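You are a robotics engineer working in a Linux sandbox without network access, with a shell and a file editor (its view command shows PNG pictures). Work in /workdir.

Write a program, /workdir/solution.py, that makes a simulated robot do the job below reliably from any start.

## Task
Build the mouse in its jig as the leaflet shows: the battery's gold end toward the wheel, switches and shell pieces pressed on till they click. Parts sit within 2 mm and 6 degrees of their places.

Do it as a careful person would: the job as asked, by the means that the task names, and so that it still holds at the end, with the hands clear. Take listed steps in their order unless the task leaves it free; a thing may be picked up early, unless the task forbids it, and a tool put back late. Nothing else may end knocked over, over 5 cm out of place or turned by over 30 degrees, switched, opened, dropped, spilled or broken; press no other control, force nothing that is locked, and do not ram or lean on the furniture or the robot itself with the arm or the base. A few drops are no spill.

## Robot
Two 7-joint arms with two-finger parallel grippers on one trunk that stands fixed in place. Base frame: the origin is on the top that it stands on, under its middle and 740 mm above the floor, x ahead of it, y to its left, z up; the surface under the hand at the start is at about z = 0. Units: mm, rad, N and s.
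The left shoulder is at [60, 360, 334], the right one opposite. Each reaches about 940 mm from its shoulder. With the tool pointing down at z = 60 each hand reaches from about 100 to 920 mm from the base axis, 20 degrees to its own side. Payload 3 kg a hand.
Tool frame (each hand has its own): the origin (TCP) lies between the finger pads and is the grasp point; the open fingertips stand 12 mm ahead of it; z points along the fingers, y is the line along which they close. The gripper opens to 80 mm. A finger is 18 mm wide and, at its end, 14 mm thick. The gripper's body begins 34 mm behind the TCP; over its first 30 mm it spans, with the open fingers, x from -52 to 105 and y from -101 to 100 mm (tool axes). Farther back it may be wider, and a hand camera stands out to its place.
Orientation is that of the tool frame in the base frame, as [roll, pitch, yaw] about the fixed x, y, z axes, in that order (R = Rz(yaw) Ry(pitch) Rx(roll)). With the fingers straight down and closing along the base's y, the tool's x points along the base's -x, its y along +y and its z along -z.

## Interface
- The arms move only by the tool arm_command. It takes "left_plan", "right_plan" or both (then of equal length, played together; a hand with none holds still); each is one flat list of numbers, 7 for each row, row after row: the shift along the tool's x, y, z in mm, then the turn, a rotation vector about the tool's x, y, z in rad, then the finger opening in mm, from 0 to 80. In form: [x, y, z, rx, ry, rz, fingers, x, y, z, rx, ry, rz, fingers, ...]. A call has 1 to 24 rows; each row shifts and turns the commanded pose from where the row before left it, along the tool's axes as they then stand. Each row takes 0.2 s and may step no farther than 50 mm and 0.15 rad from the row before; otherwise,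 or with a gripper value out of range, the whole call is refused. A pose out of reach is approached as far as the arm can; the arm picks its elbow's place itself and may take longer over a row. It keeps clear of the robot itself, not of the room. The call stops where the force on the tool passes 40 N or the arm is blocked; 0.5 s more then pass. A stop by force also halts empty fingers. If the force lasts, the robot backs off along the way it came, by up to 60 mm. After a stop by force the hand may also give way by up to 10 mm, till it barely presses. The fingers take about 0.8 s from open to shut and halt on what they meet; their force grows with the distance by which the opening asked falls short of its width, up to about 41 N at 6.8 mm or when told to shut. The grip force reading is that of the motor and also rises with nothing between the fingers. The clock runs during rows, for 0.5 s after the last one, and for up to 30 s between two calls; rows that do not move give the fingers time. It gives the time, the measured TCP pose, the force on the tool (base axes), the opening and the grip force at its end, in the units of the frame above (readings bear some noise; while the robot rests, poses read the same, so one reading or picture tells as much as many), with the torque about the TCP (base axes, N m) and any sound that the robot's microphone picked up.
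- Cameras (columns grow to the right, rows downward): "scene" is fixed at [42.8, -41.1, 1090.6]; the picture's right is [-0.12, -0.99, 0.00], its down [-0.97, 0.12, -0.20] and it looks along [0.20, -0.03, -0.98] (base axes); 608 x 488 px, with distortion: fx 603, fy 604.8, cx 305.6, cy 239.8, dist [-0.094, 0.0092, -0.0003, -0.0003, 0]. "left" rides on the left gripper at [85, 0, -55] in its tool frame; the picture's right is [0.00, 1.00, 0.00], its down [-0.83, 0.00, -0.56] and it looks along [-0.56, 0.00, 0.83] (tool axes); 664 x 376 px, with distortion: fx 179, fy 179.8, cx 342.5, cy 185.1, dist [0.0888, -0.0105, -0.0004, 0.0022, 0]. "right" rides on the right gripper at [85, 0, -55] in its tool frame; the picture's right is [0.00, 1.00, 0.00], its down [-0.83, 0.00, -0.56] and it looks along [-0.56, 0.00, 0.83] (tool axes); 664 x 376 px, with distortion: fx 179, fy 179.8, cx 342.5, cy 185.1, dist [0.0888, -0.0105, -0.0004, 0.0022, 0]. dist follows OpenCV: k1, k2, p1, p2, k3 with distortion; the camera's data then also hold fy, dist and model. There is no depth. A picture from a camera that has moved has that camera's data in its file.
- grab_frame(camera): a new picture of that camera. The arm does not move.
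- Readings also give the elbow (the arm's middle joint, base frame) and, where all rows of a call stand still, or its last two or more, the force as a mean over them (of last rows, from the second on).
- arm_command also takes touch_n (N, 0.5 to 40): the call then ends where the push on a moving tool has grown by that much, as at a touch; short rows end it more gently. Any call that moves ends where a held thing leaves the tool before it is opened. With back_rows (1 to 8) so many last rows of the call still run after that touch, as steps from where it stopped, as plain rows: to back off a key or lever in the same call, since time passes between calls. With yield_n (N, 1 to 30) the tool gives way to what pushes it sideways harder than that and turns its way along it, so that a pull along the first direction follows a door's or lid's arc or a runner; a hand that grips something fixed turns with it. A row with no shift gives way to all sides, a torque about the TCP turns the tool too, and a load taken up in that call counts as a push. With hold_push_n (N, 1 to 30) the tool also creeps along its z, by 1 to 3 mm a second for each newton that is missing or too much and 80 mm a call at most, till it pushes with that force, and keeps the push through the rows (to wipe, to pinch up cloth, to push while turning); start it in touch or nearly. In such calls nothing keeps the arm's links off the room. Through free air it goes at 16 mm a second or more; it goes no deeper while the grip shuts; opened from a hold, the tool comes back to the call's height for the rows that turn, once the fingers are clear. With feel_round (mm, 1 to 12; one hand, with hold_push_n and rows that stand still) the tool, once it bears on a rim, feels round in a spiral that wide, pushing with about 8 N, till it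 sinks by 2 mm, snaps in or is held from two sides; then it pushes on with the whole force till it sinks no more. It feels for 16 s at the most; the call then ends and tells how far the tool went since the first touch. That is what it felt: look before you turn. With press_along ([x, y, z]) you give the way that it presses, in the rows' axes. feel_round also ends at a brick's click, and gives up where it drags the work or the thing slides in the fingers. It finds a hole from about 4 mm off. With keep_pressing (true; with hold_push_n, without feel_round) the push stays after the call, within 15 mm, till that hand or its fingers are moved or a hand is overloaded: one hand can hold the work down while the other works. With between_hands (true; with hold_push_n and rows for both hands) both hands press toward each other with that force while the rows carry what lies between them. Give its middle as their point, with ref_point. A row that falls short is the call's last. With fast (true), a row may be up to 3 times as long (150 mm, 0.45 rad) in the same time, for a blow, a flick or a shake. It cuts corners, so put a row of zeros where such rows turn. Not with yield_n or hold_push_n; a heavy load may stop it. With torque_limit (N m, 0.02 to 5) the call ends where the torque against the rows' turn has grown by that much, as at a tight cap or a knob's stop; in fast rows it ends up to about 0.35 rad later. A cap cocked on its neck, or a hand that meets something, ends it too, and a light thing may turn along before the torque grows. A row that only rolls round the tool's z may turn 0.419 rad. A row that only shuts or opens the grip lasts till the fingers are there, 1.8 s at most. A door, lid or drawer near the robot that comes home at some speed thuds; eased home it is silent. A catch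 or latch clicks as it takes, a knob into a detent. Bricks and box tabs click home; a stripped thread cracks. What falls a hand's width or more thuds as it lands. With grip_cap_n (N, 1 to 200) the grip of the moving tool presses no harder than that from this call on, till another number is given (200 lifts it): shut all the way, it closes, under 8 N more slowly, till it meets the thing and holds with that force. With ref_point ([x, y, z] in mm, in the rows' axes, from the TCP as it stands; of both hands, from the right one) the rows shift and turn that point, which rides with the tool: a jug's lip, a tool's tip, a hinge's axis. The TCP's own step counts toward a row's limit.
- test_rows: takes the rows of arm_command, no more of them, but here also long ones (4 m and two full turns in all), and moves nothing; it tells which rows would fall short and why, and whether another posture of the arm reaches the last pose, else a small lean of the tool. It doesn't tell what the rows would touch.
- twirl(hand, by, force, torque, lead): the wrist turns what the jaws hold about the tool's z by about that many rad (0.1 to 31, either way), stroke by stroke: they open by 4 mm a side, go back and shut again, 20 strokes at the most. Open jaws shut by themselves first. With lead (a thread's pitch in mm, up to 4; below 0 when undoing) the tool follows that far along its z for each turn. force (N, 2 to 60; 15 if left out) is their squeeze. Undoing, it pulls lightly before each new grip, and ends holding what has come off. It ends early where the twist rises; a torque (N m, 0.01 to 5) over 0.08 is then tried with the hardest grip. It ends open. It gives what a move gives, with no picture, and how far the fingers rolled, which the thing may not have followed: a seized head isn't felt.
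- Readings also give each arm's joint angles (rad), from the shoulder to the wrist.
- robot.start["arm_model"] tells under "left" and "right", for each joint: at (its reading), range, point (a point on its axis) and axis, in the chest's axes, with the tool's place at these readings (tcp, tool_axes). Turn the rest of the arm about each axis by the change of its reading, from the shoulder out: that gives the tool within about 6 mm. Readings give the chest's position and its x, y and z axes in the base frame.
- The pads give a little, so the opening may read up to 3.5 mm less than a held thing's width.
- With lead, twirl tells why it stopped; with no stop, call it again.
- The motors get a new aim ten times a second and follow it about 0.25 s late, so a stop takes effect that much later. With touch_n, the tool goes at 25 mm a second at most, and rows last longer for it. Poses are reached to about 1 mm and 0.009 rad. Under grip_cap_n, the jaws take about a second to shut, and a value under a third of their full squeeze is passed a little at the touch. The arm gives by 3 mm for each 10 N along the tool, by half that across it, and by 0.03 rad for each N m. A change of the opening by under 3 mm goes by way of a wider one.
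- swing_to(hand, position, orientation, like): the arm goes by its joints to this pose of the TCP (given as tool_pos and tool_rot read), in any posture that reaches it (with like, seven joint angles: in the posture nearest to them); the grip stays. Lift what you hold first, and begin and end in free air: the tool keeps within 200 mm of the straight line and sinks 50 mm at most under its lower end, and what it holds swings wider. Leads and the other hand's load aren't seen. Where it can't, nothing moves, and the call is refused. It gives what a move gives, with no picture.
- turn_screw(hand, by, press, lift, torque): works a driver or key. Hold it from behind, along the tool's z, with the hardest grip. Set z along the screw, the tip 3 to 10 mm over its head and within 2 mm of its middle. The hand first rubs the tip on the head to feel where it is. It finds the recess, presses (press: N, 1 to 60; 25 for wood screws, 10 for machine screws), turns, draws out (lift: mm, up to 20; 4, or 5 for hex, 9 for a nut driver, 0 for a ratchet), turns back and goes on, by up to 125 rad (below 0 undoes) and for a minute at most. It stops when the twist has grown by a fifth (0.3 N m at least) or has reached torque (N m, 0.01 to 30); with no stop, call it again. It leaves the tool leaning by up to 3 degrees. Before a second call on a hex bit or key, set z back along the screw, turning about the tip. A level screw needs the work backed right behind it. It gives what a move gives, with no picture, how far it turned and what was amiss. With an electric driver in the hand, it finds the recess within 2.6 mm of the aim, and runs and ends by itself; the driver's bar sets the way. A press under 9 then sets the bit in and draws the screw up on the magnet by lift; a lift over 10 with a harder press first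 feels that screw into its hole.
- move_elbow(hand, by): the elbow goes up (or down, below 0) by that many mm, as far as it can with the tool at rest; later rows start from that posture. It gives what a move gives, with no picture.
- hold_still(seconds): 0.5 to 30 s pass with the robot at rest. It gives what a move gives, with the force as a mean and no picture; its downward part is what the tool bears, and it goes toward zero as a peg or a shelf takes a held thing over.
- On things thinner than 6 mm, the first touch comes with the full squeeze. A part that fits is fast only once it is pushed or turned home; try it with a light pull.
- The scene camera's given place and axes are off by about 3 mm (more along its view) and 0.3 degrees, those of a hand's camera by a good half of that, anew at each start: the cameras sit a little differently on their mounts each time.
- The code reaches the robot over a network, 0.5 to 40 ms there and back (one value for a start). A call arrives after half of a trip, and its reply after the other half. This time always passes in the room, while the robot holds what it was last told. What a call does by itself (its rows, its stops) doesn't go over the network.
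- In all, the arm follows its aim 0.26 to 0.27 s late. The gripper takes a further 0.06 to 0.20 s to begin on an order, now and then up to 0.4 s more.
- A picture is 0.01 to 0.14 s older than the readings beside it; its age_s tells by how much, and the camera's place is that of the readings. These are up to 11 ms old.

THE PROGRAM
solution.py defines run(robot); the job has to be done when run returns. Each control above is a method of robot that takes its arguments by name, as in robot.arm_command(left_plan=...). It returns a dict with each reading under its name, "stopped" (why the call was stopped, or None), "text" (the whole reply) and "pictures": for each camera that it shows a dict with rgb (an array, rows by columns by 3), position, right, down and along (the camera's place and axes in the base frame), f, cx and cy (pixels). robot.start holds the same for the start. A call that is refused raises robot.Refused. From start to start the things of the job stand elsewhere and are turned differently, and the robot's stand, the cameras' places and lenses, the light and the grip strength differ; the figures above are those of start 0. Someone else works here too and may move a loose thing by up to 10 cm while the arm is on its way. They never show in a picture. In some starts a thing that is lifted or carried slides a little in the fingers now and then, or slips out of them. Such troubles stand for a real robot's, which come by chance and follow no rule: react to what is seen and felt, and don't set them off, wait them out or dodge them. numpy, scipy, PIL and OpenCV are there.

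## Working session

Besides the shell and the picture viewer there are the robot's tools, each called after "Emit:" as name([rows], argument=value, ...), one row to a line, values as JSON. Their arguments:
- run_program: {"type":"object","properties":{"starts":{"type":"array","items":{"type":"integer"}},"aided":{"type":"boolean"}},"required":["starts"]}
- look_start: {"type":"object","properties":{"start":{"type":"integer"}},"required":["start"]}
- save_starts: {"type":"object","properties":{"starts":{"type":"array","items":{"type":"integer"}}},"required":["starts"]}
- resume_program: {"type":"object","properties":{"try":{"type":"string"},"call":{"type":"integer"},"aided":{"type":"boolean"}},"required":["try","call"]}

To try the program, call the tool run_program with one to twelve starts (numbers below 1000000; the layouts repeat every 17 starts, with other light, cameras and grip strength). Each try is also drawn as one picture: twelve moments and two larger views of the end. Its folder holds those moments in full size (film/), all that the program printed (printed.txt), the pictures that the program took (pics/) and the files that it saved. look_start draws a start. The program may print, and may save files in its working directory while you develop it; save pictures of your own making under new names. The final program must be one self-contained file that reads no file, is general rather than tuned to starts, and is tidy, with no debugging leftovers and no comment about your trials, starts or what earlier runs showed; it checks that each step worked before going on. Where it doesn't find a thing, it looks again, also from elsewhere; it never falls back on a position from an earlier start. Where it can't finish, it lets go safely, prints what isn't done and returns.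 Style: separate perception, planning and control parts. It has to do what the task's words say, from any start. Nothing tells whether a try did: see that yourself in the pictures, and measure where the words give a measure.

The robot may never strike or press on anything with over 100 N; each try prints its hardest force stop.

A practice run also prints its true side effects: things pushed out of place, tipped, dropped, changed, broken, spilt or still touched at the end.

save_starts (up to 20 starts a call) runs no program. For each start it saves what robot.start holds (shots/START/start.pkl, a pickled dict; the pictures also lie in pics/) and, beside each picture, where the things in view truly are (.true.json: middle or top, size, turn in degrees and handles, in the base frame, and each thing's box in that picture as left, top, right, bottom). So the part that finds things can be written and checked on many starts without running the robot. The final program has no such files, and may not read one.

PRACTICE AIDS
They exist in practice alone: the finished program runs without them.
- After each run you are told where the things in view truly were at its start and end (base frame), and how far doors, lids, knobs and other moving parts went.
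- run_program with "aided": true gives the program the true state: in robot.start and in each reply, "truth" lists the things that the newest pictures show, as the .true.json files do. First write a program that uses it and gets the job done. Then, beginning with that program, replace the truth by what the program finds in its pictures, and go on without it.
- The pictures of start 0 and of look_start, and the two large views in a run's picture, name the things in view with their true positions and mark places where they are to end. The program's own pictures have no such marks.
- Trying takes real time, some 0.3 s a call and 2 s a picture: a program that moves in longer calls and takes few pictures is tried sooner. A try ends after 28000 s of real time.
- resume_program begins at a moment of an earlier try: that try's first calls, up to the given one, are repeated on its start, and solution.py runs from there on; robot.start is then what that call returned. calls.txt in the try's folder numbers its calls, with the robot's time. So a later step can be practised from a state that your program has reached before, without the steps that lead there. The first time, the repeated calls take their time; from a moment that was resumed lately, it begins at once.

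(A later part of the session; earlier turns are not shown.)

```bash
cd /workdir && cat src/40_kin.py src/17_hand.py
```

```text
# =============================================================================
# PLANNING: postures of the arms and ways between them
# =============================================================================

HAND_BALLS = np.array([(0, y, -66, 40) for y in (-72, -36, 0, 36, 72)]
                      + [(85, 0, -55, 24), (50, 0, -70, 15), (-38, 0, -58, 25), (0, -40, -15, 22), (0, 40, -15, 22),
                         (0, 0, -125, 58), (0, 0, -175, 55), (0, 0, -215, 55)], float)
WRIST_BALLS = 3
EASY_RANGE = np.array([(-2.2, 2.2), (-1.1, 1.6), (-1.25, 1.25), (0.6, 3), (-2.5, 2.5), (-0.35, 3), (-4, 4)])
LOOSE_TOP = 48.0


class Kinematics:
    """One arm as a chain of joints; all methods take many postures at once."""

    def __init__(self, model, chest):
        self.rest = np.array(model["at"])
        self.low, self.high = np.clip(np.array(model["range"]) + (0.04, -0.04), *EASY_RANGE.T[..., None]).T
        self.points = np.array(model["point"]) + chest
        self.axes = unit(model["axis"])
        self.tool = pose(np.array(model["tool_axes"]).T, np.array(model["tcp"]) + chest)
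        self.cross = np.array([np.cross(np.eye(3), a) for a in self.axes])
        self.shoulder = self.points[0]
        self.radii = np.r_[HAND_BALLS[:, 3], 72, 62, 62, 80, 72, 68, 68]

    def forward(self, joints):
        """Tool poses, and the points and directions of the joints' axes."""
        joints = np.atleast_2d(joints)
        frame = np.tile(np.eye(4), (len(joints), 1, 1))
        points, axes = [], []
        for i, angle in enumerate((joints - self.rest).T):
            points.append(frame[:, :3, :3] @ self.points[i] + frame[:, :3, 3])
            axes.append(frame[:, :3, :3] @ self.axes[i])
            step = np.tile(np.eye(4), (len(joints), 1, 1))
            angle, k = angle[:, None, None], self.cross[i]
            step[:, :3, :3] += np.sin(angle) * k + (1 - np.cos(angle)) * (k @ k)
            step[:, :3, 3] = self.points[i] - step[:, :3, :3] @ self.points[i]
            frame = frame @ step
        return frame @ self.tool, np.stack(points, 1), np.stack(axes, 1)

    def margin(self, joints):
        return np.minimum(joints - self.low, self.high - joints)

    def solve(self, targets, seeds, rounds=45, relax=True):
        """Joint angles for the target poses, and which of them are reached."""
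        joints = np.array(seeds, float)
        targets = np.broadcast_to(targets, (len(joints), 4, 4))
        for step in range(rounds + 1):
            tool, points, axes = self.forward(joints)
            miss = np.c_[(targets[:, :3, 3] - tool[:, :3, 3]) / 300,
                         turn_vector(targets[:, :3, :3] @ tool[:, :3, :3].transpose(0, 2, 1))]
            if step == rounds:
                break
            jacobian = np.concatenate([np.cross(axes, tool[:, None, :3, 3] - points) / 300, axes], 2)
            ease = np.clip(self.margin(joints) / 0.25, 0.08, 1)[..., None] * jacobian
            undo = ease @ np.linalg.inv(jacobian.transpose(0, 2, 1) @ ease + 3e-4 * np.eye(6))
            drift = np.zeros_like(joints)
            if relax and step < rounds - 8:
                drift = 0.25 * (np.exp((self.low - joints) / 0.25) - np.exp((joints - self.high) / 0.25))
                drift[:, 2] -= 0.04 * joints[:, 2]
            rest = miss - np.einsum("nj,njk->nk", drift, jacobian)
            change = drift + np.einsum("njk,nk->nj", undo, rest)
            change *= np.minimum(1, 0.45 / np.maximum(np.abs(change).max(1, keepdims=True), 1e-9))
            joints = np.clip(joints + change, self.low + 0.02, self.high - 0.02)
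        return joints, np.linalg.norm(miss, axis=1) < 1.5e-3

    def seeds(self, target):
        """Postures with the elbow up from which to look for a way to the target."""
        reach = target[:3, 3] - 200 * target[:3, 2] - self.shoulder
        bearing = np.arctan2(reach[1], reach[0]) * self.axes[0, 2]
        return np.array([(bearing, -0.2, 0, 2.4, forearm, 0.9, roll)
                         for forearm, roll in ((0, -2.7), (0, -0.8), (0, 1.1), (1.5, -2.2), (1.5, 0.6),
                                               (-1.5, -2.2), (-1.5, 0.6))])

    def balls(self, joints):
        """Centres of balls that cover the hand, the wrist, the forearm and the upper arm."""
        tool, points, _ = self.forward(joints)
        hand = apply_each(tool, HAND_BALLS[:, :3])
        shoulder, upper, elbow, wrist = (points[:, i] for i in (1, 2, 3, 4))
        links = [wrist, 0.7 * wrist + 0.3 * elbow, 0.35 * wrist + 0.65 * elbow, elbow,
                 0.85 * upper + 0.15 * shoulder, 0.55 * upper + 0.45 * shoulder, 0.25 * upper + 0.75 * shoulder]
        return np.concatenate([hand, np.stack(links, 1)], 1)

    def strain(self, joints):
        return np.exp(-self.margin(joints) / 0.15).sum(-1) + 0.3 * np.abs(joints[..., 2]) + 0.08 * joints[..., 4] ** 2


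class Room:
    """What stands fixed: the walls, the rack, the trunk, the arms' feet and the leaflet behind the work board."""

    def __init__(self, shoulders):
        self.shoulders = shoulders
        self.leaflet_foot = None

    def distance(self, points):
        drum = np.maximum(np.hypot(points[..., 0], points[..., 1]) - 55, points[..., 2] - 95)
        gaps = [drum, box_distance(points, (-110, -28, 86), (82, 28, 116)),
                segment_distance(points, (0, 0, 110), (-230, 0, 900)) - 28]
        if self.leaflet_foot is None:
            gaps.append(np.maximum(points[..., 2] - LEAFLET_TOP, 450 - points[..., 0]))
        else:
            x, y, z = np.moveaxis(apply(inverse(self.leaflet_foot), points), -1, 0)
            gaps += [np.maximum.reduce([0.566 * z - 0.824 * x, z - LEAFLET_TOP, np.abs(y) - 265]), 190 - x, 635 - np.abs(y)]
        for shoulder in self.shoulders:
            x, y, z = np.moveaxis(points - shoulder * (1, 1, 0), -1, 0)
            y, taper = np.abs(y), 0.2 * np.clip(z - 14, 0, 170)
            foot = np.maximum.reduce([y - 95 + taper, 0.66 * x + 0.75 * y - 76 + taper / 2, x - 72, -160 - x, z - 145])
            gaps += [foot, segment_distance(points, shoulder * (1, 1, 0), shoulder) - 62,
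                     segment_distance(points, shoulder - 70 * Z, shoulder) - 88]
        return np.minimum.reduce(gaps)


class Reach:
    """Chooses postures for an arm, and ways between postures, that touch nothing."""

    def __init__(self, kinematics, room):
        self.kin, self.room = kinematics, room
        self.random = np.random.default_rng(0)
        self.refused = []

    def fixed_gap(self, balls, hand):
        """The least gap that an arm's balls, or the first of them, leave to the room and to the other arm's column.

        With `hand`, the hand too must stay clear of the room and above all loose parts.
        """
        number = np.arange(balls.shape[1])
        radii, in_hand, top = self.kin.radii[number], number < len(HAND_BALLS) - WRIST_BALLS, self.kin.shoulder * (1, -1, 1)
        column = segment_distance(balls, top * (1, 1, 0), top) - np.where(in_hand, 96, 146)
        room = np.where((hand | ~in_hand) & (number < len(self.kin.radii) - 2), self.room.distance(balls), np.inf)
        ground = np.where(hand | (number >= len(HAND_BALLS) - 1), balls[..., 2] - LOOSE_TOP, np.inf)
        return (np.minimum.reduce([column, room, ground]) - radii).min(1)

    def clearance(self, joints, others=None, hand=True):
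        """The least gap to what is fixed and to the other arm's balls."""
        balls, first = self.kin.balls(joints), 0 if hand else len(HAND_BALLS) - WRIST_BALLS
        gap = self.fixed_gap(balls, hand)
        if others is not None:
            between = np.linalg.norm(balls[:, :, None] - others, axis=-1) - self.kin.radii[:, None] - self.kin.radii
            gap = np.minimum(gap, between[:, first:].min((1, 2)))
        return gap

    def awkwardness(self, tools):
        """A quick guess at the cost of tool poses; infinite for most of those that the arm cannot take."""
        balls = apply_each(tools, HAND_BALLS[:, :3])
        folded = ramp(np.linalg.norm(balls[:, -1] - self.kin.shoulder, axis=1), 310, 200)
        return np.where((self.fixed_gap(balls, False) > 3) & (folded < 1), 2 * folded, np.inf)

    def postures(self, chains, others=None, near=None):
        """For each chain of nearby tool poses, the easiest postures along it and their strain (inf: none)."""
        chains = np.array(chains)
        seeds = np.array([self.kin.seeds(chain[0]) for chain in chains])
        count = seeds.shape[1]
        joints, track, cost = seeds.reshape(-1, 7), [], 0
        for i in range(chains.shape[1]):
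            joints, reached = self.kin.solve(np.repeat(chains[:, i], count, 0), joints, 12 if i else 45, relax=not i)
            gap = self.clearance(joints, others, hand=False)
            fine = reached & (gap > 3)
            if i:
                fine &= np.abs(joints - track[-1]).max(1) < 1.0
            cost = np.maximum(cost, np.where(fine, self.kin.strain(joints) + np.exp(-np.maximum(gap, 0) / 15), np.inf))
            track.append(joints)
        for refused in self.refused:
            cost = cost + 4 * np.exp(-np.square(np.stack(track) - refused) @ (2, 2, 2, 2, 1, 1, 0.2)).max(0)
        if near is not None:
            cost = cost + 0.02 * np.abs(joints - near).sum(1)
        best = cost.reshape(-1, count).argmin(1) + count * np.arange(len(chains))
        return np.stack(track, 1)[best], cost[best]

    def way_is_free(self, a, b, others):
        share = np.linspace(0, 1, 25)
        joints = a + share[:, None] * (b - a)
        gaps = self.clearance(joints, others)
        needed = np.minimum(20, np.minimum(gaps[0] + 40 * share, gaps[-1] + 40 * (1 - share)) - 3)
        tool = self.kin.forward(joints)[0][:, :3, 3]
        return bool((gaps >= needed).all() and tool[:, 2].min() > 0.88 * min(tool[0, 2], tool[-1, 2])
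                    and segment_distance(tool, tool[0], tool[-1] + 1e-3).max() < 170)

    def way(self, a, b, others):
        """Postures to swing through on a short free way, ending with b, or None."""
        if self.way_is_free(a, b, others):
            return [b]
        spread = np.linspace(0.03, 0.7, 400)[:, None]
        vias = a + self.random.uniform(0.1, 0.9, spread.shape) * (b - a) + self.random.normal(0, spread, (len(spread), 7))
        vias[:, 1] -= self.random.uniform(0, 0.6, len(vias))
        vias = np.clip(vias, self.kin.low + 0.1, self.kin.high - 0.1)
        vias = vias[self.clearance(vias, others) > 20]
        tools = self.kin.forward(np.r_[[a, b], vias])[0][:, :3, 3]
        detours = sum(np.linalg.norm(tools[2:] - tools[i], axis=1) + 60 * np.abs(vias - end).max(1) for i, end in enumerate((a, b)))
        ends = [], []
        for via in vias[np.argsort(detours + tools[2:, 2])]:
            free = self.way_is_free(a, via, others), self.way_is_free(via, b, others)
            if all(free):
                return [via, b]
            if any(free):
                ends[free[1]].append(via)
        for first, second in itertools.product(ends[0][:40:3], ends[1][:40:3]):
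            if self.way_is_free(first, second, others):
                return [first, second, b]
        return None
TIP = 12.0
CAMERA_MOUNT = pose(tool_axes((-0.5608, 0, 0.828), -X), (85, 0, -55))
FINGER_BOXES = np.array([((-9, 0, -6), (9, 14, TIP)), ((-10, 8, -14), (10, 20, -6)), ((-10.5, 11, -37), (10.5, 26, -14))])
BODY_BOXES = np.array([((-22, -103, -70), (22, 103, -35)), ((-32, -103, -104), (32, 103, -70)),
                       ((-52, -22, -78), (-20, 22, -37)), ((-20, -90, -158), (20, 90, -100)),
                       ((-45, -20, -230), (45, 20, -100)), ((-36, -40, -230), (36, 40, -100)),
                       ((20, -14, -90), (100, 14, -66)), ((73, -17, -75), (100, 17, -47)), ((85, -17, -88), (114, 17, -56))], float)
CAMERA_BOXES = 3


def hand_boxes(opening):
    fingers = FINGER_BOXES + Y * opening / 2
    return np.sort(np.concatenate([fingers, fingers * (1, -1, 1), BODY_BOXES]), 1)


def hand_shape(opening):
    return Shape([block(*(low + high)[:2] / 2, *(high - low)[:2], low[2], high[2], GREY)
                  for low, high in hand_boxes(opening)[:-CAMERA_BOXES]])


def box_marks(boxes, spacing):
    """Points over the faces of the boxes, at most this far apart."""
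    marks = []
    for low, high in boxes:
        points = np.array(list(itertools.product(*map(np.linspace, low, high, np.ceil((high - low) / spacing).astype(int) + 1))))
        marks.append(points[box_distance(points, low, high) > -1e-6])
    marks = np.concatenate(marks)
    return marks[np.all([box_distance(marks, *box) > -1 for box in boxes], 0)]


FINGER_MARKS = box_marks(hand_boxes(0.01)[:2 * len(FINGER_BOXES):len(FINGER_BOXES)], (18, 14, 2))
BODY_MARKS = box_marks(BODY_BOXES, (300, 70, 300))
BODY_SKIN = box_marks(BODY_BOXES, 10)
```

```bash
cd /workdir && cat src/15_parts.py; cat lib.py drv.py dev_a.py t2.py t3.py ed.py
```

```text
# =============================================================================
# MODELS: the parts, the work board and the hand
# (mouse frame: origin on the board under the base's middle, y toward the nose, z up)
# =============================================================================

DARK, GREY, STEEL, GREEN, RED, ORANGE, TEAL, BLUE, GOLD, CREAM, CLEAR, BROWN = range(12)
RIM = 8.0
FLOOR = 2.6
DECK = 9.0
PLATE = 1.7
SOCKET_TOP = 14.1


def block(x, y, width, length, low, high, colour):
    return prism(rectangle(x, y, width, length), low, high, colour)


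def squircle(angles, power):
    c, s = np.cos(angles), np.sin(angles)
    radius = (np.abs(c) ** power + np.abs(s) ** power) ** (-1 / power)
    return radius * c, radius * s


def shell(start, size, powers, slope, squareness, cut=None):
    """Rings round a piece of the mouse's dome, from y = start to its tip; with `cut`, only beyond that x."""
    skins = []
    for width, length, height in (size, size - np.sign(size) * (1.7, 2.1, 2.1)):
        way = np.linspace(0, 1, 12)[:, None] ** 1.2 * np.arccos(((cut or 1.5) * 1.01 / width) ** (powers[1] / 2))
        share, half = np.sin(way) ** (2 / powers[0]), width * np.cos(way) ** (2 / powers[1])
        rise = height * (1 - share ** powers[2]) ** (1 / powers[3]) * (1 + slope * share)
        power = squareness[0] + (squareness[1] - squareness[0]) * share
        arc = np.arctan2((1 - (cut / half) ** power) ** (1 / power), cut / half) if cut else np.pi
        x, z = squircle(np.linspace(0, 1, 9 if cut else 17) * arc, power)
        skins.append(np.dstack([half * x, np.broadcast_to(start + length * share, x.shape), RIM + rise * z]))
    return np.concatenate([skins[0], skins[1][:, ::-1]], 1)


def shell_post(x, y, length, top, colour):
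    inner, outer = x - np.sign(x) * 1.9, x + np.sign(x) * 1.9
    return prism([(inner, 2.7), (outer, 2.7), (outer, top - 4.5), (inner, top)], y - length / 2, y + length / 2, colour, 1)


def wheel_forks(x, y, low, colour):
    solids = []
    for side in (-5.6, 5.6):
        solids.append(block(x + side, y, 3.1, 10, max(low, 0), low + 13, colour))
        for end in (-1, 1):
            prong = np.array([(1.7, 13), (5, 13), (5, 17.3), (2.9, 17.3)]) * (end, 1) + (y, low)
            solids.append(prism(prong, x + side - 1.55, x + side + 1.55, colour, 0))
    return solids


PIN_RADIUS = 3.9
PINS = np.insert([(0, 60.8), (0, -60.8), (31.6, 31.05), (-31.6, 31.05), (28.05, -36.3), (-28.05, -36.3)], 2, 5.4, 1)


def base_shape():
    angles = np.arange(56) * 2 * np.pi / 56
    x, y = squircle(angles, np.where(angles < np.pi, 3.24, 1.87))
    outer, inner = (np.c_[(28 - wall) * x, (np.where(y > 0, 57.6, 54.6) - wall) * y - 1.6] for wall in (0, 2))
    solids = [prism(inner, 0, FLOOR, DARK), tube(outer, inner, 0, RIM, DARK),
              socket(0, 10.8, 19.5, 13.4, 0.9, FLOOR, 4.5, DARK), socket(0, -24.6, 15.9, 51.9, 1, FLOOR, 8.3, DARK),
              socket(0, 51.2, 5.6, 3.2, 1.1, FLOOR, SOCKET_TOP, DARK),
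              block(0, -9.5, 6.8, 1.5, FLOOR, 2.7, STEEL), block(0, -9.5, 1.5, 6.8, FLOOR, 2.7, STEEL),
              block(0, -41.6, 4.8, 1.6, FLOOR, 2.7, STEEL),
              block(0, 1.5, 8.1, 0.8, FLOOR, 11.2, STEEL), block(0, -50.9, 6.1, 0.8, FLOOR, 10.1, STEEL)]
    for side in (-1, 1):
        solids += [socket(side * 19.5, 14.5, 4.8, 10.8, 1.2, FLOOR, SOCKET_TOP, DARK),
                   socket(side * 19, -6.3, 4.8, 6.8, 1.2, FLOOR, SOCKET_TOP, DARK),
                   tube(circle(side * 16.7, -24.5, 7.2), circle(side * 16.7, -24.5, 6), FLOOR, 6, DARK),
                   prism(circle(side * 18, 27.6, 2.9, 12), FLOOR, DECK, DARK),
                   prism(circle(side * 18, 27.6, 1.4, 12), DECK, 12.9, DARK),
                   prism(circle(side * 11, 41.9, 2.3, 12), FLOOR, DECK, DARK),
                   block(side * 12, 12, 1.4, 9.8, FLOOR, DECK, DARK)]
    return Shape(solids)


def board_shape():
    wing = np.array([(22, 23.1), (22, 34.7), (17.1, 46)])
    solids = [prism(np.r_[wing, wing[::-1] * (-1, 1)], 0, PLATE, GREEN),
              tube(rectangle(0, 14.3, 26, 17.6), rectangle(0, 11.4, 13.1, 6.1), 0, PLATE, GREEN),
              socket(0, 20.5, 6.6, 2.6, 1.4, PLATE, 7, DARK)]
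    for side in (-1, 1):
        solids += [socket(side * 12.1, 37, 7.2, 13.7, 1.2, PLATE, 2.9, DARK),
                   block(side * 10.5, 11.6, 4.8, 7.1, PLATE, 2.1, DARK),
                   prism(circle(side * 18, 27.6, 1.8, 12), -0.05, PLATE + 0.05, DARK)]
    return Shape(solids + wheel_forks(0, 34.1, PLATE, STEEL))


def button_shape(side):
    rings = shell(4.95, np.array([27.85, 51.4, 31.1]), (3.04, 3.11, 2.65, 2.61), -0.1, (3.0, 1.65), cut=5.2)
    return Shape([loft(rings * (side, 1, 1), CREAM), shell_post(side * 19.5, 14.5, 10, 31, CREAM)])


def cover_shape():
    rings = shell(4.8, np.array([27.8, -60.6, 31.5]), (2.7, 2.13, 2.17, 2.6), 0.135, (3.17, 2.76))
    return Shape([loft(rings, TEAL)] + [shell_post(x, -6.3, 6, 32, TEAL) for x in (-19, 19)])


def nose_shape():
    share = np.linspace(0, 1, 7)
    bow = 56 + 0.4 * share - 2.7 * share ** 4
    outer, inner = np.c_[bow - 5.8 * share ** 2, RIM + 19.1 * share], np.c_[bow - 2 - 3.9 * share ** 2, RIM + 17.2 * share]
    return Shape([prism(np.r_[outer, inner[::-1]], -4.7, 4.7, DARK, 0), block(0, 51.2, 4.8, 2.8, 2.7, 19, DARK)])


def spins(axis, count):
    return [pose(turn(axis * 2 * np.pi * i / count)) for i in range(count)]


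@dataclass(eq=False)
class Kind:
    """A kind of part. Its clarity is the share of its edges that usually shows in a picture.

    A hold is a point between the pads, the span between them, and a cost.
    """
    name: str
    clarity: float
    shape: Shape
    holds: list
    symmetries: list = field(default_factory=lambda: [np.eye(4)])
    round_about: np.ndarray = None
    mirrors: float = 0.1
    rests: list = field(default_factory=list)

    def colours(self):
        """The colours that make up a good share of the surface."""
        areas = np.bincount(self.shape.colours, self.shape.areas)
        return np.flatnonzero(areas > (0.35 if self.round_about is not None else 0.99) * areas.max())


def button_kind(name, side):
    holds = [((19.5, 14.5, 9), 10 * Y, 0), ((16, 22, 22.5), (21.9, 0, -28.9), 0.5), ((16, 30.5, 13), (-21, 51, 0), 0),
             ((17, 30.5, 13), (-13, 53, 0), 0.2)]
    mirror = np.array([side, 1, 1])
    return Kind(name, 0.62, button_shape(side), [(point * mirror, span * mirror, cost) for point, span, cost in holds],
                rests=[unit((-0.94, -0.14, -0.305) * mirror)])


BASE = Kind("base", 0.3, base_shape(), [])
LENS = Kind("lens", 0.45, Shape([block(0, 0, 18, 12, 0, 3.8, CLEAR), block(0, 0, 12, 4.8, 3.8, 15, CLEAR)]),
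            [((0, 0, 12.5), 5 * Y, 0), ((0, 0, 12.5), 12 * X, 0.6), ((0, 0, 2), 12 * Y, 0.5), ((0, 0, 2), 18 * X, 0.5)],
            spins(Z, 2))
CIRCUIT = Kind("circuit board", 0.4, board_shape(),
               [((0, 34.1, 12), 14 * X, 0), ((0, 34.1, 14), 10 * Y, 0.4), ((0, 29, 1), 44 * X, 0.5), ((0, 13, 1), 26 * X, 0.6),
                ((0, 26, 1), 40 * Y, 0.5)])
SWITCH = Kind("switch", 0.55, Shape([block(0, 0, 5.9, 12.7, 0, 8.7, RED), block(0, 0, 2.7, 2, 8.7, 9.5, CREAM)]),
              [((0, 0, 6.6), 13 * Y, 0), ((0, 0, 6.6), 6 * X, 0), ((0, 0, 2), 13 * Y, 0.2), ((0, 4, 4.4), 6 * X, 0.3)],
              spins(Z, 2))
WHEEL = Kind("wheel", 0.4, Shape([prism(circle(0, 0, 11.6, 28), -3.5, 3.5, DARK, 0), prism(circle(0, 0, 8.7), -3.6, 3.6, GREY, 0),
                             prism(circle(0, 0, 1.4, 12), -7, 7, GREY, 0)]),
             [((0, 0, 7.5), 7 * X, 0), ((0, 0, 0), 23 * Y, 0.5)], [a @ b for a in spins(X, 12) for b in spins(Z, 2)], X, 0.45)
BATTERY = Kind("battery", 0.62, Shape([prism(circle(0, 0, 7), -24.2, 9.7, BLUE, 1), prism(circle(0, 0, 7), 9.7, 24.3, GOLD, 1),
                                 prism(circle(0, 0, 2.3, 12), 24.3, 25, STEEL, 1)]),
               [((0, 0, 0), 14 * X, 0), ((0, -13, 0), 14 * X, 0.4), ((0, 13, 0), 14 * X, 0.4)], spins(Y, 24), Y)
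WEIGHT = Kind("weight", 0.4, Shape([prism(circle(0, 0, 5.45), -6.9, 6.9, STEEL)]),
              [((0, 0, 5.4), 11 * X, 0), ((0, 0, 0), 11 * X, 0)], [a @ b for a in spins(Z, 12) for b in spins(X, 2)], Z, 0.7)
KEY = Kind("speed key", 0.62, Shape([block(0, 0, 5.8, 2.1, 0, 25, ORANGE),
                               prism([(3, 24.3), (3, 26.4), (-13, 27.9), (-13, 25.8)], -4.5, 4.5, ORANGE, 0)]),
           [((0, 0, 5), 2 * Y, 0), ((0, 0, 12), 2 * Y, 0), ((0, 0, 5), 6 * X, 0.3), ((0, -5, 26.1), 9 * X, 0),
            ((0, -5, 26.1), (0, 16, -1.5), 0.4)])
NOSE = Kind("nose strip", 0.4, nose_shape(), [((0, 54.6, 10), 9 * X, 0.1), ((0, 53.5, 17), 9 * X, 0), ((0, 50.5, 23), 9 * X, 0.1)],
            mirrors=0.35)
LEFT_BUTTON, RIGHT_BUTTON = button_kind("left button", -1), button_kind("right button", 1)
COVER = Kind("palm cover", 0.57, cover_shape(), [((0, -4, 13), 56 * X, 0), ((-19, -6.3, 6), 6 * Y, 0.3), ((19, -6.3, 6), 6 * Y, 0.3)])
STEMMED = KEY, NOSE, LEFT_BUTTON, RIGHT_BUTTON, COVER
KINDS = LENS, CIRCUIT, SWITCH, WHEEL, BATTERY, WEIGHT, KEY, NOSE, LEFT_BUTTON, RIGHT_BUTTON, COVER


@dataclass(eq=False)
class Step:
    """A part's place in the mouse. Its foot enters the seat `lead` above it; from `drop` above, it may be let go."""
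    kind: Kind
    place: tuple
    foot: tuple
    lead: float
    drop: float = 0.0
    clicks: bool = False


STEPS = [Step(LENS, (0, 11, FLOOR), (0, 0, 0), 2),
         Step(CIRCUIT, (0, 0, DECK), (0, 22, 0), 8.5),
         Step(SWITCH, (-12.1, 37, DECK + PLATE), (0, 0, 0), 1.5, clicks=True),
         Step(SWITCH, (12.1, 37, DECK + PLATE), (0, 0, 0), 1.5, clicks=True),
         Step(WHEEL, (0, 34.1, DECK + 15.8), (0, 0, -6), 14),
         Step(BATTERY, (0, -24.7, FLOOR + 7), (0, 0, 0), 8.6, 3),
         Step(WEIGHT, (-16.7, -24.5, FLOOR + 6.9), (0, 0, -6.9), 4.6, 2.4),
         Step(WEIGHT, (16.7, -24.5, FLOOR + 6.9), (0, 0, -6.9), 4.6, 2.4),
         Step(KEY, (0, 20.5, DECK + PLATE), (0, 0, 0), 5.2, clicks=True),
         Step(NOSE, (0, 0, 0), (0, 51.2, 2.7), 11.4, clicks=True),
         Step(LEFT_BUTTON, (0, 0, 0), (-19.5, 14.5, 2.7), 11.4, 6, clicks=True),
         Step(RIGHT_BUTTON, (0, 0, 0), (19.5, 14.5, 2.7), 11.4, 6, clicks=True),
         Step(COVER, (0, 0, 0), (0, -6.3, 2.7), 11.4, clicks=True)]

BOARD_LOW, BOARD_HIGH = np.array([-400, -110, -12]), np.array([400, 210, 0])
BOARD_RIM = Shape([block(x, y, 20, 2, -12, -0.5, BROWN) for x in range(-390, 400, 20) for y in (-109, 209)]
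                  + [block(x, y, 2, 20, -12, -0.5, BROWN) for x in (-399, 399) for y in range(-100, 210, 20)])
LEAFLET_FOOT = pose(turn(Z * np.pi / 2), (0, 226, -12))
LEAFLET_TOP = 268.0
WHEEL_STAND = pose(None, (-85, 5, 14.1))
HOLDERS = Shape([block(x, y, width, length, 0, height, GREY) for xs, ys, width, length, height in (
    ((-110, 110), (75,), 7, 13, 11.1), ((-117.2, 117.2), (80.3,), 4, 4, 5.4), ((-106.4, 106.4), (112.1,), 4, 4, 5.4),
    ((-244, -206), (40,), 7, 9, 11.1), ((-241.1, -208.9), (-1.9,), 4, 4, 5.4), ((-161, -139), (5,), 6, 44, 8.1),
    ((-185, -140), (-60,), 12.1, 19, 2.7), ((78.6, 97.3), (-53, -17), 3.2, 5.8, 7), ((150,), (5,), 8, 6, 11.1),
    ((150,), (10.7,), 4, 4, 5.4), ((210,), (5,), 9, 5, 6.7)) for x in xs for y in ys]
    + wheel_forks(-85, 5, -0.3, GREY) + [prism(circle(x, y, 3.75), 0, 5.9, GREY) for x, y, _ in PINS])
"""dev: loads all src parts into one namespace"""
import os
for _v in('OMP_NUM_THREADS','OPENBLAS_NUM_THREADS'): os.environ[_v]='1'
import glob as _g, pickle, time, sys
for _f in sorted(_g.glob('/workdir/src/*.py')):
    exec(compile(open(_f).read(),_f,'exec'),globals())
np.set_printoptions(precision=2,suppress=True,linewidth=170)
from mont import mont
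MR=turn(-Z*np.pi/2)
LOG=None
class Logged:
    """wraps the robot, logs all calls"""
    def __init__(s,robot):
        global LOG; LOG=s
        s._r=robot; s.start=robot.start; s.Refused=robot.Refused; s.n=0; s.truth={}; s.f=open('log.pkl','wb'); s.t0=time.time(); s.fits=0
        pickle.dump({k:v for k,v in s.start.items() if k!='pictures'},open('start.pkl','wb'))
    def __getattr__(s,name):
        def f(**kw):
            t=time.time()
            if s.n>1150 or t-s.t0>3600: raise KeyError("dev limit")
            try: r=getattr(s._r,name)(**kw)
            except s.Refused as e:
                print('  REFUSED',s.n,name,*[np.array(kw[k]) for k in('hand','position') if k in kw]); raise
            s.n+=1
            pickle.dump((name,kw,{k:v for k,v in r.items() if k!='pictures'},time.time()-t),s.f); s.f.flush()
            s.last=r
            return r
        return f
def read_log(run):
    f=open(f'/workdir/runs/{run}/log.pkl','rb'); o=[]
    try:
        while 1: o.append(pickle.load(f))
    except EOFError: return o
def overlay(v,shape,T,px=360,g=.7,edges=True):
    k=px/v.size; im=cv2.resize((255*(np.clip(v.rgb,0,255)/255)**g).astype(np.uint8)[...,::-1],(px,px),interpolation=cv2.INTER_CUBIC).copy()
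    if edges:
        o=v.outline(shape,T,max(.5,5/k/v.scale))
        for p in (o.pixels+.5)*k-.5: cv2.circle(im,tuple(np.int32(p*16)),8,(0,255,255),-1,cv2.LINE_AA,4)
    return im
def make_arms(robot):
    rd=dict(robot.start)
    room=Room([np.array(rd['arm_model'][h]['point'][0])+rd['chest position'] for h in('left','right')])
    L,R=[Arm(robot,h,rd,room) for h in('left','right')]; L.other=R; R.other=L
    return L,R,room
TRUE={'sensor lens':LENS,'mouse circuit board':CIRCUIT,'red microswitch':SWITCH,'scroll wheel':WHEEL,'mouse battery':BATTERY,'steel weight':WEIGHT,'orange speed key':KEY,'nose strip':NOSE,'left mouse button':LEFT_BUTTON,'right mouse button':RIGHT_BUTTON,'teal palm cover':COVER}
def pstr(T): return f'{T[:3,3].round(2)} {np.degrees(turn_vector(T[:3,:3])).round(1)}'
def dstr(a,b,p=np.zeros(3)): return f'{(apply(a,p)-apply(b,p)).round(2)} {np.degrees(difference(a,b)[1]).round(1)}'
def pack(p):
    q=Picture.__new__(Picture); q.__dict__.update(p.__dict__); q.rgb=cv2.imencode('.png',p.rgb.astype(np.uint8))[1]; q.open=None; return q
def unpack(q):
    q.rgb=cv2.imdecode(q.rgb,1).astype(np.float32); q.open=np.ones(q.rgb.shape[:2],np.float32); return q
_best_fit=best_fit; _views_of=views_of; LASTV=None; TAG=['']
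def views_of(*a,**k):
    global LASTV; LASTV=(a,k); return _views_of(*a,**k)
def best_fit(kind,views,*a,**k):
    f=_best_fit(kind,views,*a,**k); f.views=None
    if kind is BASE: return f
    global TILES
    TILES=[overlay(v,kind.shape,f.pose,300) for v in views]
    cv2.putText(TILES[0],f'{LOG.n if LOG else 0} {TAG[0]} {kind.name} e{f.evidence:.0f} q{f.quality:.2f}',(2,14),0,.45,(255,255,255))
    if LOG:
        LOG.fits+=1; os.makedirs('fit',exist_ok=True); mont(TILES,len(TILES),f'fit/{LOG.n:04d}_{LOG.fits:03d}.jpg')
    return f
_picture=HandCamera.picture
def _pic(self,data):
    p=_picture(self,data); p.call=data.get('call')
    if LOG and p.call:
        os.makedirs('cam',exist_ok=True); pickle.dump((p.pose,data['side'],data['widths'],{k:v[1] for k,v in data['hands'].items()},{k:v for k,v in data.items() if k not in('rgb','hands')}),open(f'cam/{p.call}.pkl','wb'))
    return p
HandCamera.picture=_pic
_shot=Arm.shot
def _sh(self):
    d=_shot(self); d.update(call=LOG.n,side=self.side,widths={a.side:a.width for a in(self,self.other)}); return d
Arm.shot=_sh
@functools.cache
def pic_files(run):
    calls=[int(l.split()[0]) for l in open(f'/workdir/runs/{run}/calls.txt') if 'grab_frame' in l]
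    files=sorted((f for f in _g.glob(f'/workdir/runs/{run}/pics/*.png') if '/000_' not in f),key=lambda f:int(f.split('/')[-1].split('_')[0]))
    return dict(zip(calls[::-1],files[::-1]))
def load_pic(run,call):
    T,side,w,h,d=pickle.load(open(f'/workdir/runs/{run}/cam/{call}.pkl','rb'))
    d['rgb']=cv2.imread(pic_files(run)[call])[...,::-1]; d['hands']={k:(w[k],h[k]) for k in h}
    p=Picture(d,T); p.call=call; p.data=d; return p

def dump(b):
    K=lambda f:f and (KINDS.index(f.kind),f.pose,f.evidence,f.quality,f.sure)
    pickle.dump(dict(jig=b.bench.jig,base=b.bench.base,loose=[K(f) for f in b.bench.loose],fitted={STEPS.index(s):K(f) for s,f in b.bench.fitted.items()},arms=[(a.camera.error,a.camera.bias,a.aim,a.opening,K(a.held)) for a in b.arms]),open(f'state_{LOG.n}.pkl','wb')); return ''
def clock(): return f'[{time.time()-LOG.t0:.0f}s cpu {time.process_time():.0f}s]'

def truly(f):
    T=[t for t in LOG.last.get('truth') or [] if TRUE.get(t['name']) is f.kind]
    if not T: return ''
    t=min(T,key=lambda t:np.linalg.norm(t['centre']-f.centre)); return f"true {(t['centre']-f.centre).round(1)} yaw {t['yaw']} tilt {t.get('tilt')}"
"""dev driver"""
from lib import *
import lib, traceback
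def restore(b,run,call):
    s=pickle.load(open(f'/workdir/runs/{run}/state_{call}.pkl','rb')); F=lambda k:k and Find(KINDS[k[0]],*k[1:])
    b.bench.set_jig(s['jig']); b.bench.base=s.get('base',s['jig']); b.bench.loose=[F(k) for k in s['loose']]; b.bench.fitted={STEPS[i]:F(k) for i,k in s['fitted'].items()}
    for a,v in zip(b.arms,s['arms']): a.camera.error,a.camera.bias,a.aim,a.opening=v[:4]; a.held=F(v[4])
    b.scout.last_seen=b.bench.jig[:3,3]
def from_truth(b,truth):
    w=np.array([t for t in truth if 'wheel' in t['name']][0]['centre'])-(5,85,14)
    b.bench.set_jig(pose(MR,w))
    for t in truth:
        if t['name'] in TRUE:
            k=TRUE[t['name']]; c=np.array(t['centre']); up=min(k.rests+k.shape.rests,key=lambda u:abs(u[2]-np.cos(np.radians(t.get('tilt',0))))) if k is not BATTERY else Z
            b.bench.loose.append(Find(k,lying(k,up,0,np.r_[c[:2],b.bench.level(c)]) if k is not WHEEL else b.bench.jig@WHEEL_STAND))
def true_of(b,kind):
    return [(apply(inverse(b.bench.jig),t['centre']).round(1),t['yaw'],t.get('tilt')) for t in lib.LOG.last.get('truth') or [] if TRUE.get(t['name']) is kind]
class Fake:
    Refused=RuntimeError
    def __init__(s,run,call):
        s.start=pickle.load(open(f'/workdir/runs/{run}/start.pkl','rb'))
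        L=read_log(run); n0=len(open(f'/workdir/runs/{run}/calls.txt').readlines())-len(L)
        for n,kw,r,t in L[:call-n0]: s.start.update(r)
def offline(run,call,state):
    b=Builder(Fake(run,call)); restore(b,run,state); return b
import sys; sys.path.insert(0,'/workdir')
from drv import *
def run(robot):
    out=sys.stdout; sys.stdout=open('out.txt','w',1)
    try: lib.run(Logged(robot))
    except Exception: traceback.print_exc(file=sys.stdout)
    print(lib.LOG.n,clock()); sys.stdout=out
    L=open('out.txt').readlines(); print(''.join([l[:110].rstrip()+'\n' for l in L if l.startswith('!!')][-12:]+L[-2:]))
from sv import *
from multiprocessing import Pool
D=pickle.load(open('v/poses.pkl','rb'))
def job(run):
    b,info=setup(run); b.bench.loose=[Find(KINDS[k],p) for k,p in D[run]]; o=f'L{int(run[-2:])%17}:'
    for s in STEPS:
        F=[f for f in b.bench.loose if f.kind is s.kind]
        if F:
            f=F[0]; t=time.time(); a=b.planner.pick(f,s); how=''
            if a:
                arm=a.arm; arm.held=Find(f.kind,inverse(a.path[-1])@f.pose); arm.readings[arm.side+'_grip_width']=a.width-1
                b.bench.loose.remove(f)
                how='' if b.planner.seating(arm,s) else 'P' if b.planner.meeting(arm,s) else '!LAY'
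                arm.held=None
            else: a=b.planner.makeshift_pick(f); how=f'!M{time.time()-t:.0f}s'; b.bench.loose.remove(f)
            o+=f' {s.kind.name[:2]}'+(f'{a.cost:.0f}{how}' if a else '!NONE')+(str(f.centre[:2].round()) if not a or '!' in how else '')
        b.bench.fitted[s]=Find(s.kind,b.bench.goal(s))
    print(o,flush=True)
Pool(2).map(job,RUNS,1)
from sv import *
D=pickle.load(open('v/poses.pkl','rb'))
def case(L,xy):
    run=[r for r in RUNS if int(r[-2:])%17==L][0]; b,info=setup(run); b.bench.loose=[Find(KINDS[k],p) for k,p in D[run]]
    f=min(b.bench.loose,key=lambda f:np.linalg.norm(f.centre[:2]-xy))
    for s in STEPS:
        if s.kind is f.kind: break
        b.bench.loose=[g for g in b.bench.loose if g.kind is not s.kind]; b.bench.fitted[s]=Find(s.kind,b.bench.goal(s))
    return b,f,s,run,info
CASES=[(0,(119,-235)),(3,(237,-344)),(3,(158,59)),(4,(132,-4)),(7,(74,54)),(7,(388,-172)),(6,(182,-280)),(8,(377,88)),(8,(424,-218)),(8,(184,-10)),(11,(122,-46)),(11,(161,192)),(11,(100,-2)),(13,(113,16)),(13,(133,-56)),(14,(108,-13)),(15,(22,-81)),(16,(168,221))]
if __name__=='__main__':
  T=[]
  for L,xy in CASES:
    b,f,s,run,info=case(L,xy); tools,num,op,c=b.planner.pick_options(f)
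    t,cs=min(info['close'],key=lambda x:np.linalg.norm(x[0]['centre']-f.centre))
    o=f'{L} {f.kind.name} {f.centre.round()} true {t["centre"]} up {f.pose[2,:3]} n{len(tools)} near {sorted(round(np.linalg.norm(g.centre-f.centre)) for g in b.bench.loose)[1:2]}'
    ok=np.ones(len(tools),bool)
    for d in(5,11,20): ok&=np.isfinite(b.bench.crowding(tools@pose(None,-d*Z),op,[f]))
    o+=f' way {ok.sum()}'
    for a in b.arms:
        m=a.reach.may_reach(tools)&ok; o+=f' | {m.sum()}'
        if m.any():
            tt=tools[m][:200]; o+=f' {np.isfinite(a.reach.postures(tt[:,None])[1]).sum()} {np.isfinite(a.reach.postures([way_to_grasp(x)[::-1] for x in tt])[1]).sum()}'
    print(o)
def sub(p,*pairs):
    import glob
    p=p if p.endswith('.py') else glob.glob(f'/workdir/src/{p}*')[0]
    s=open(p).read()
    for a,b in zip(pairs[::2],pairs[1::2]):
        if isinstance(a,tuple):
            i=s.index(a[0]); j=s.index(a[1],i) if a[1] else len(s); s=s[:i]+b+s[j:]
        else:
            assert a in s,(p,a); s=s.replace(a,b)
    open(p,'w').write(s)
```

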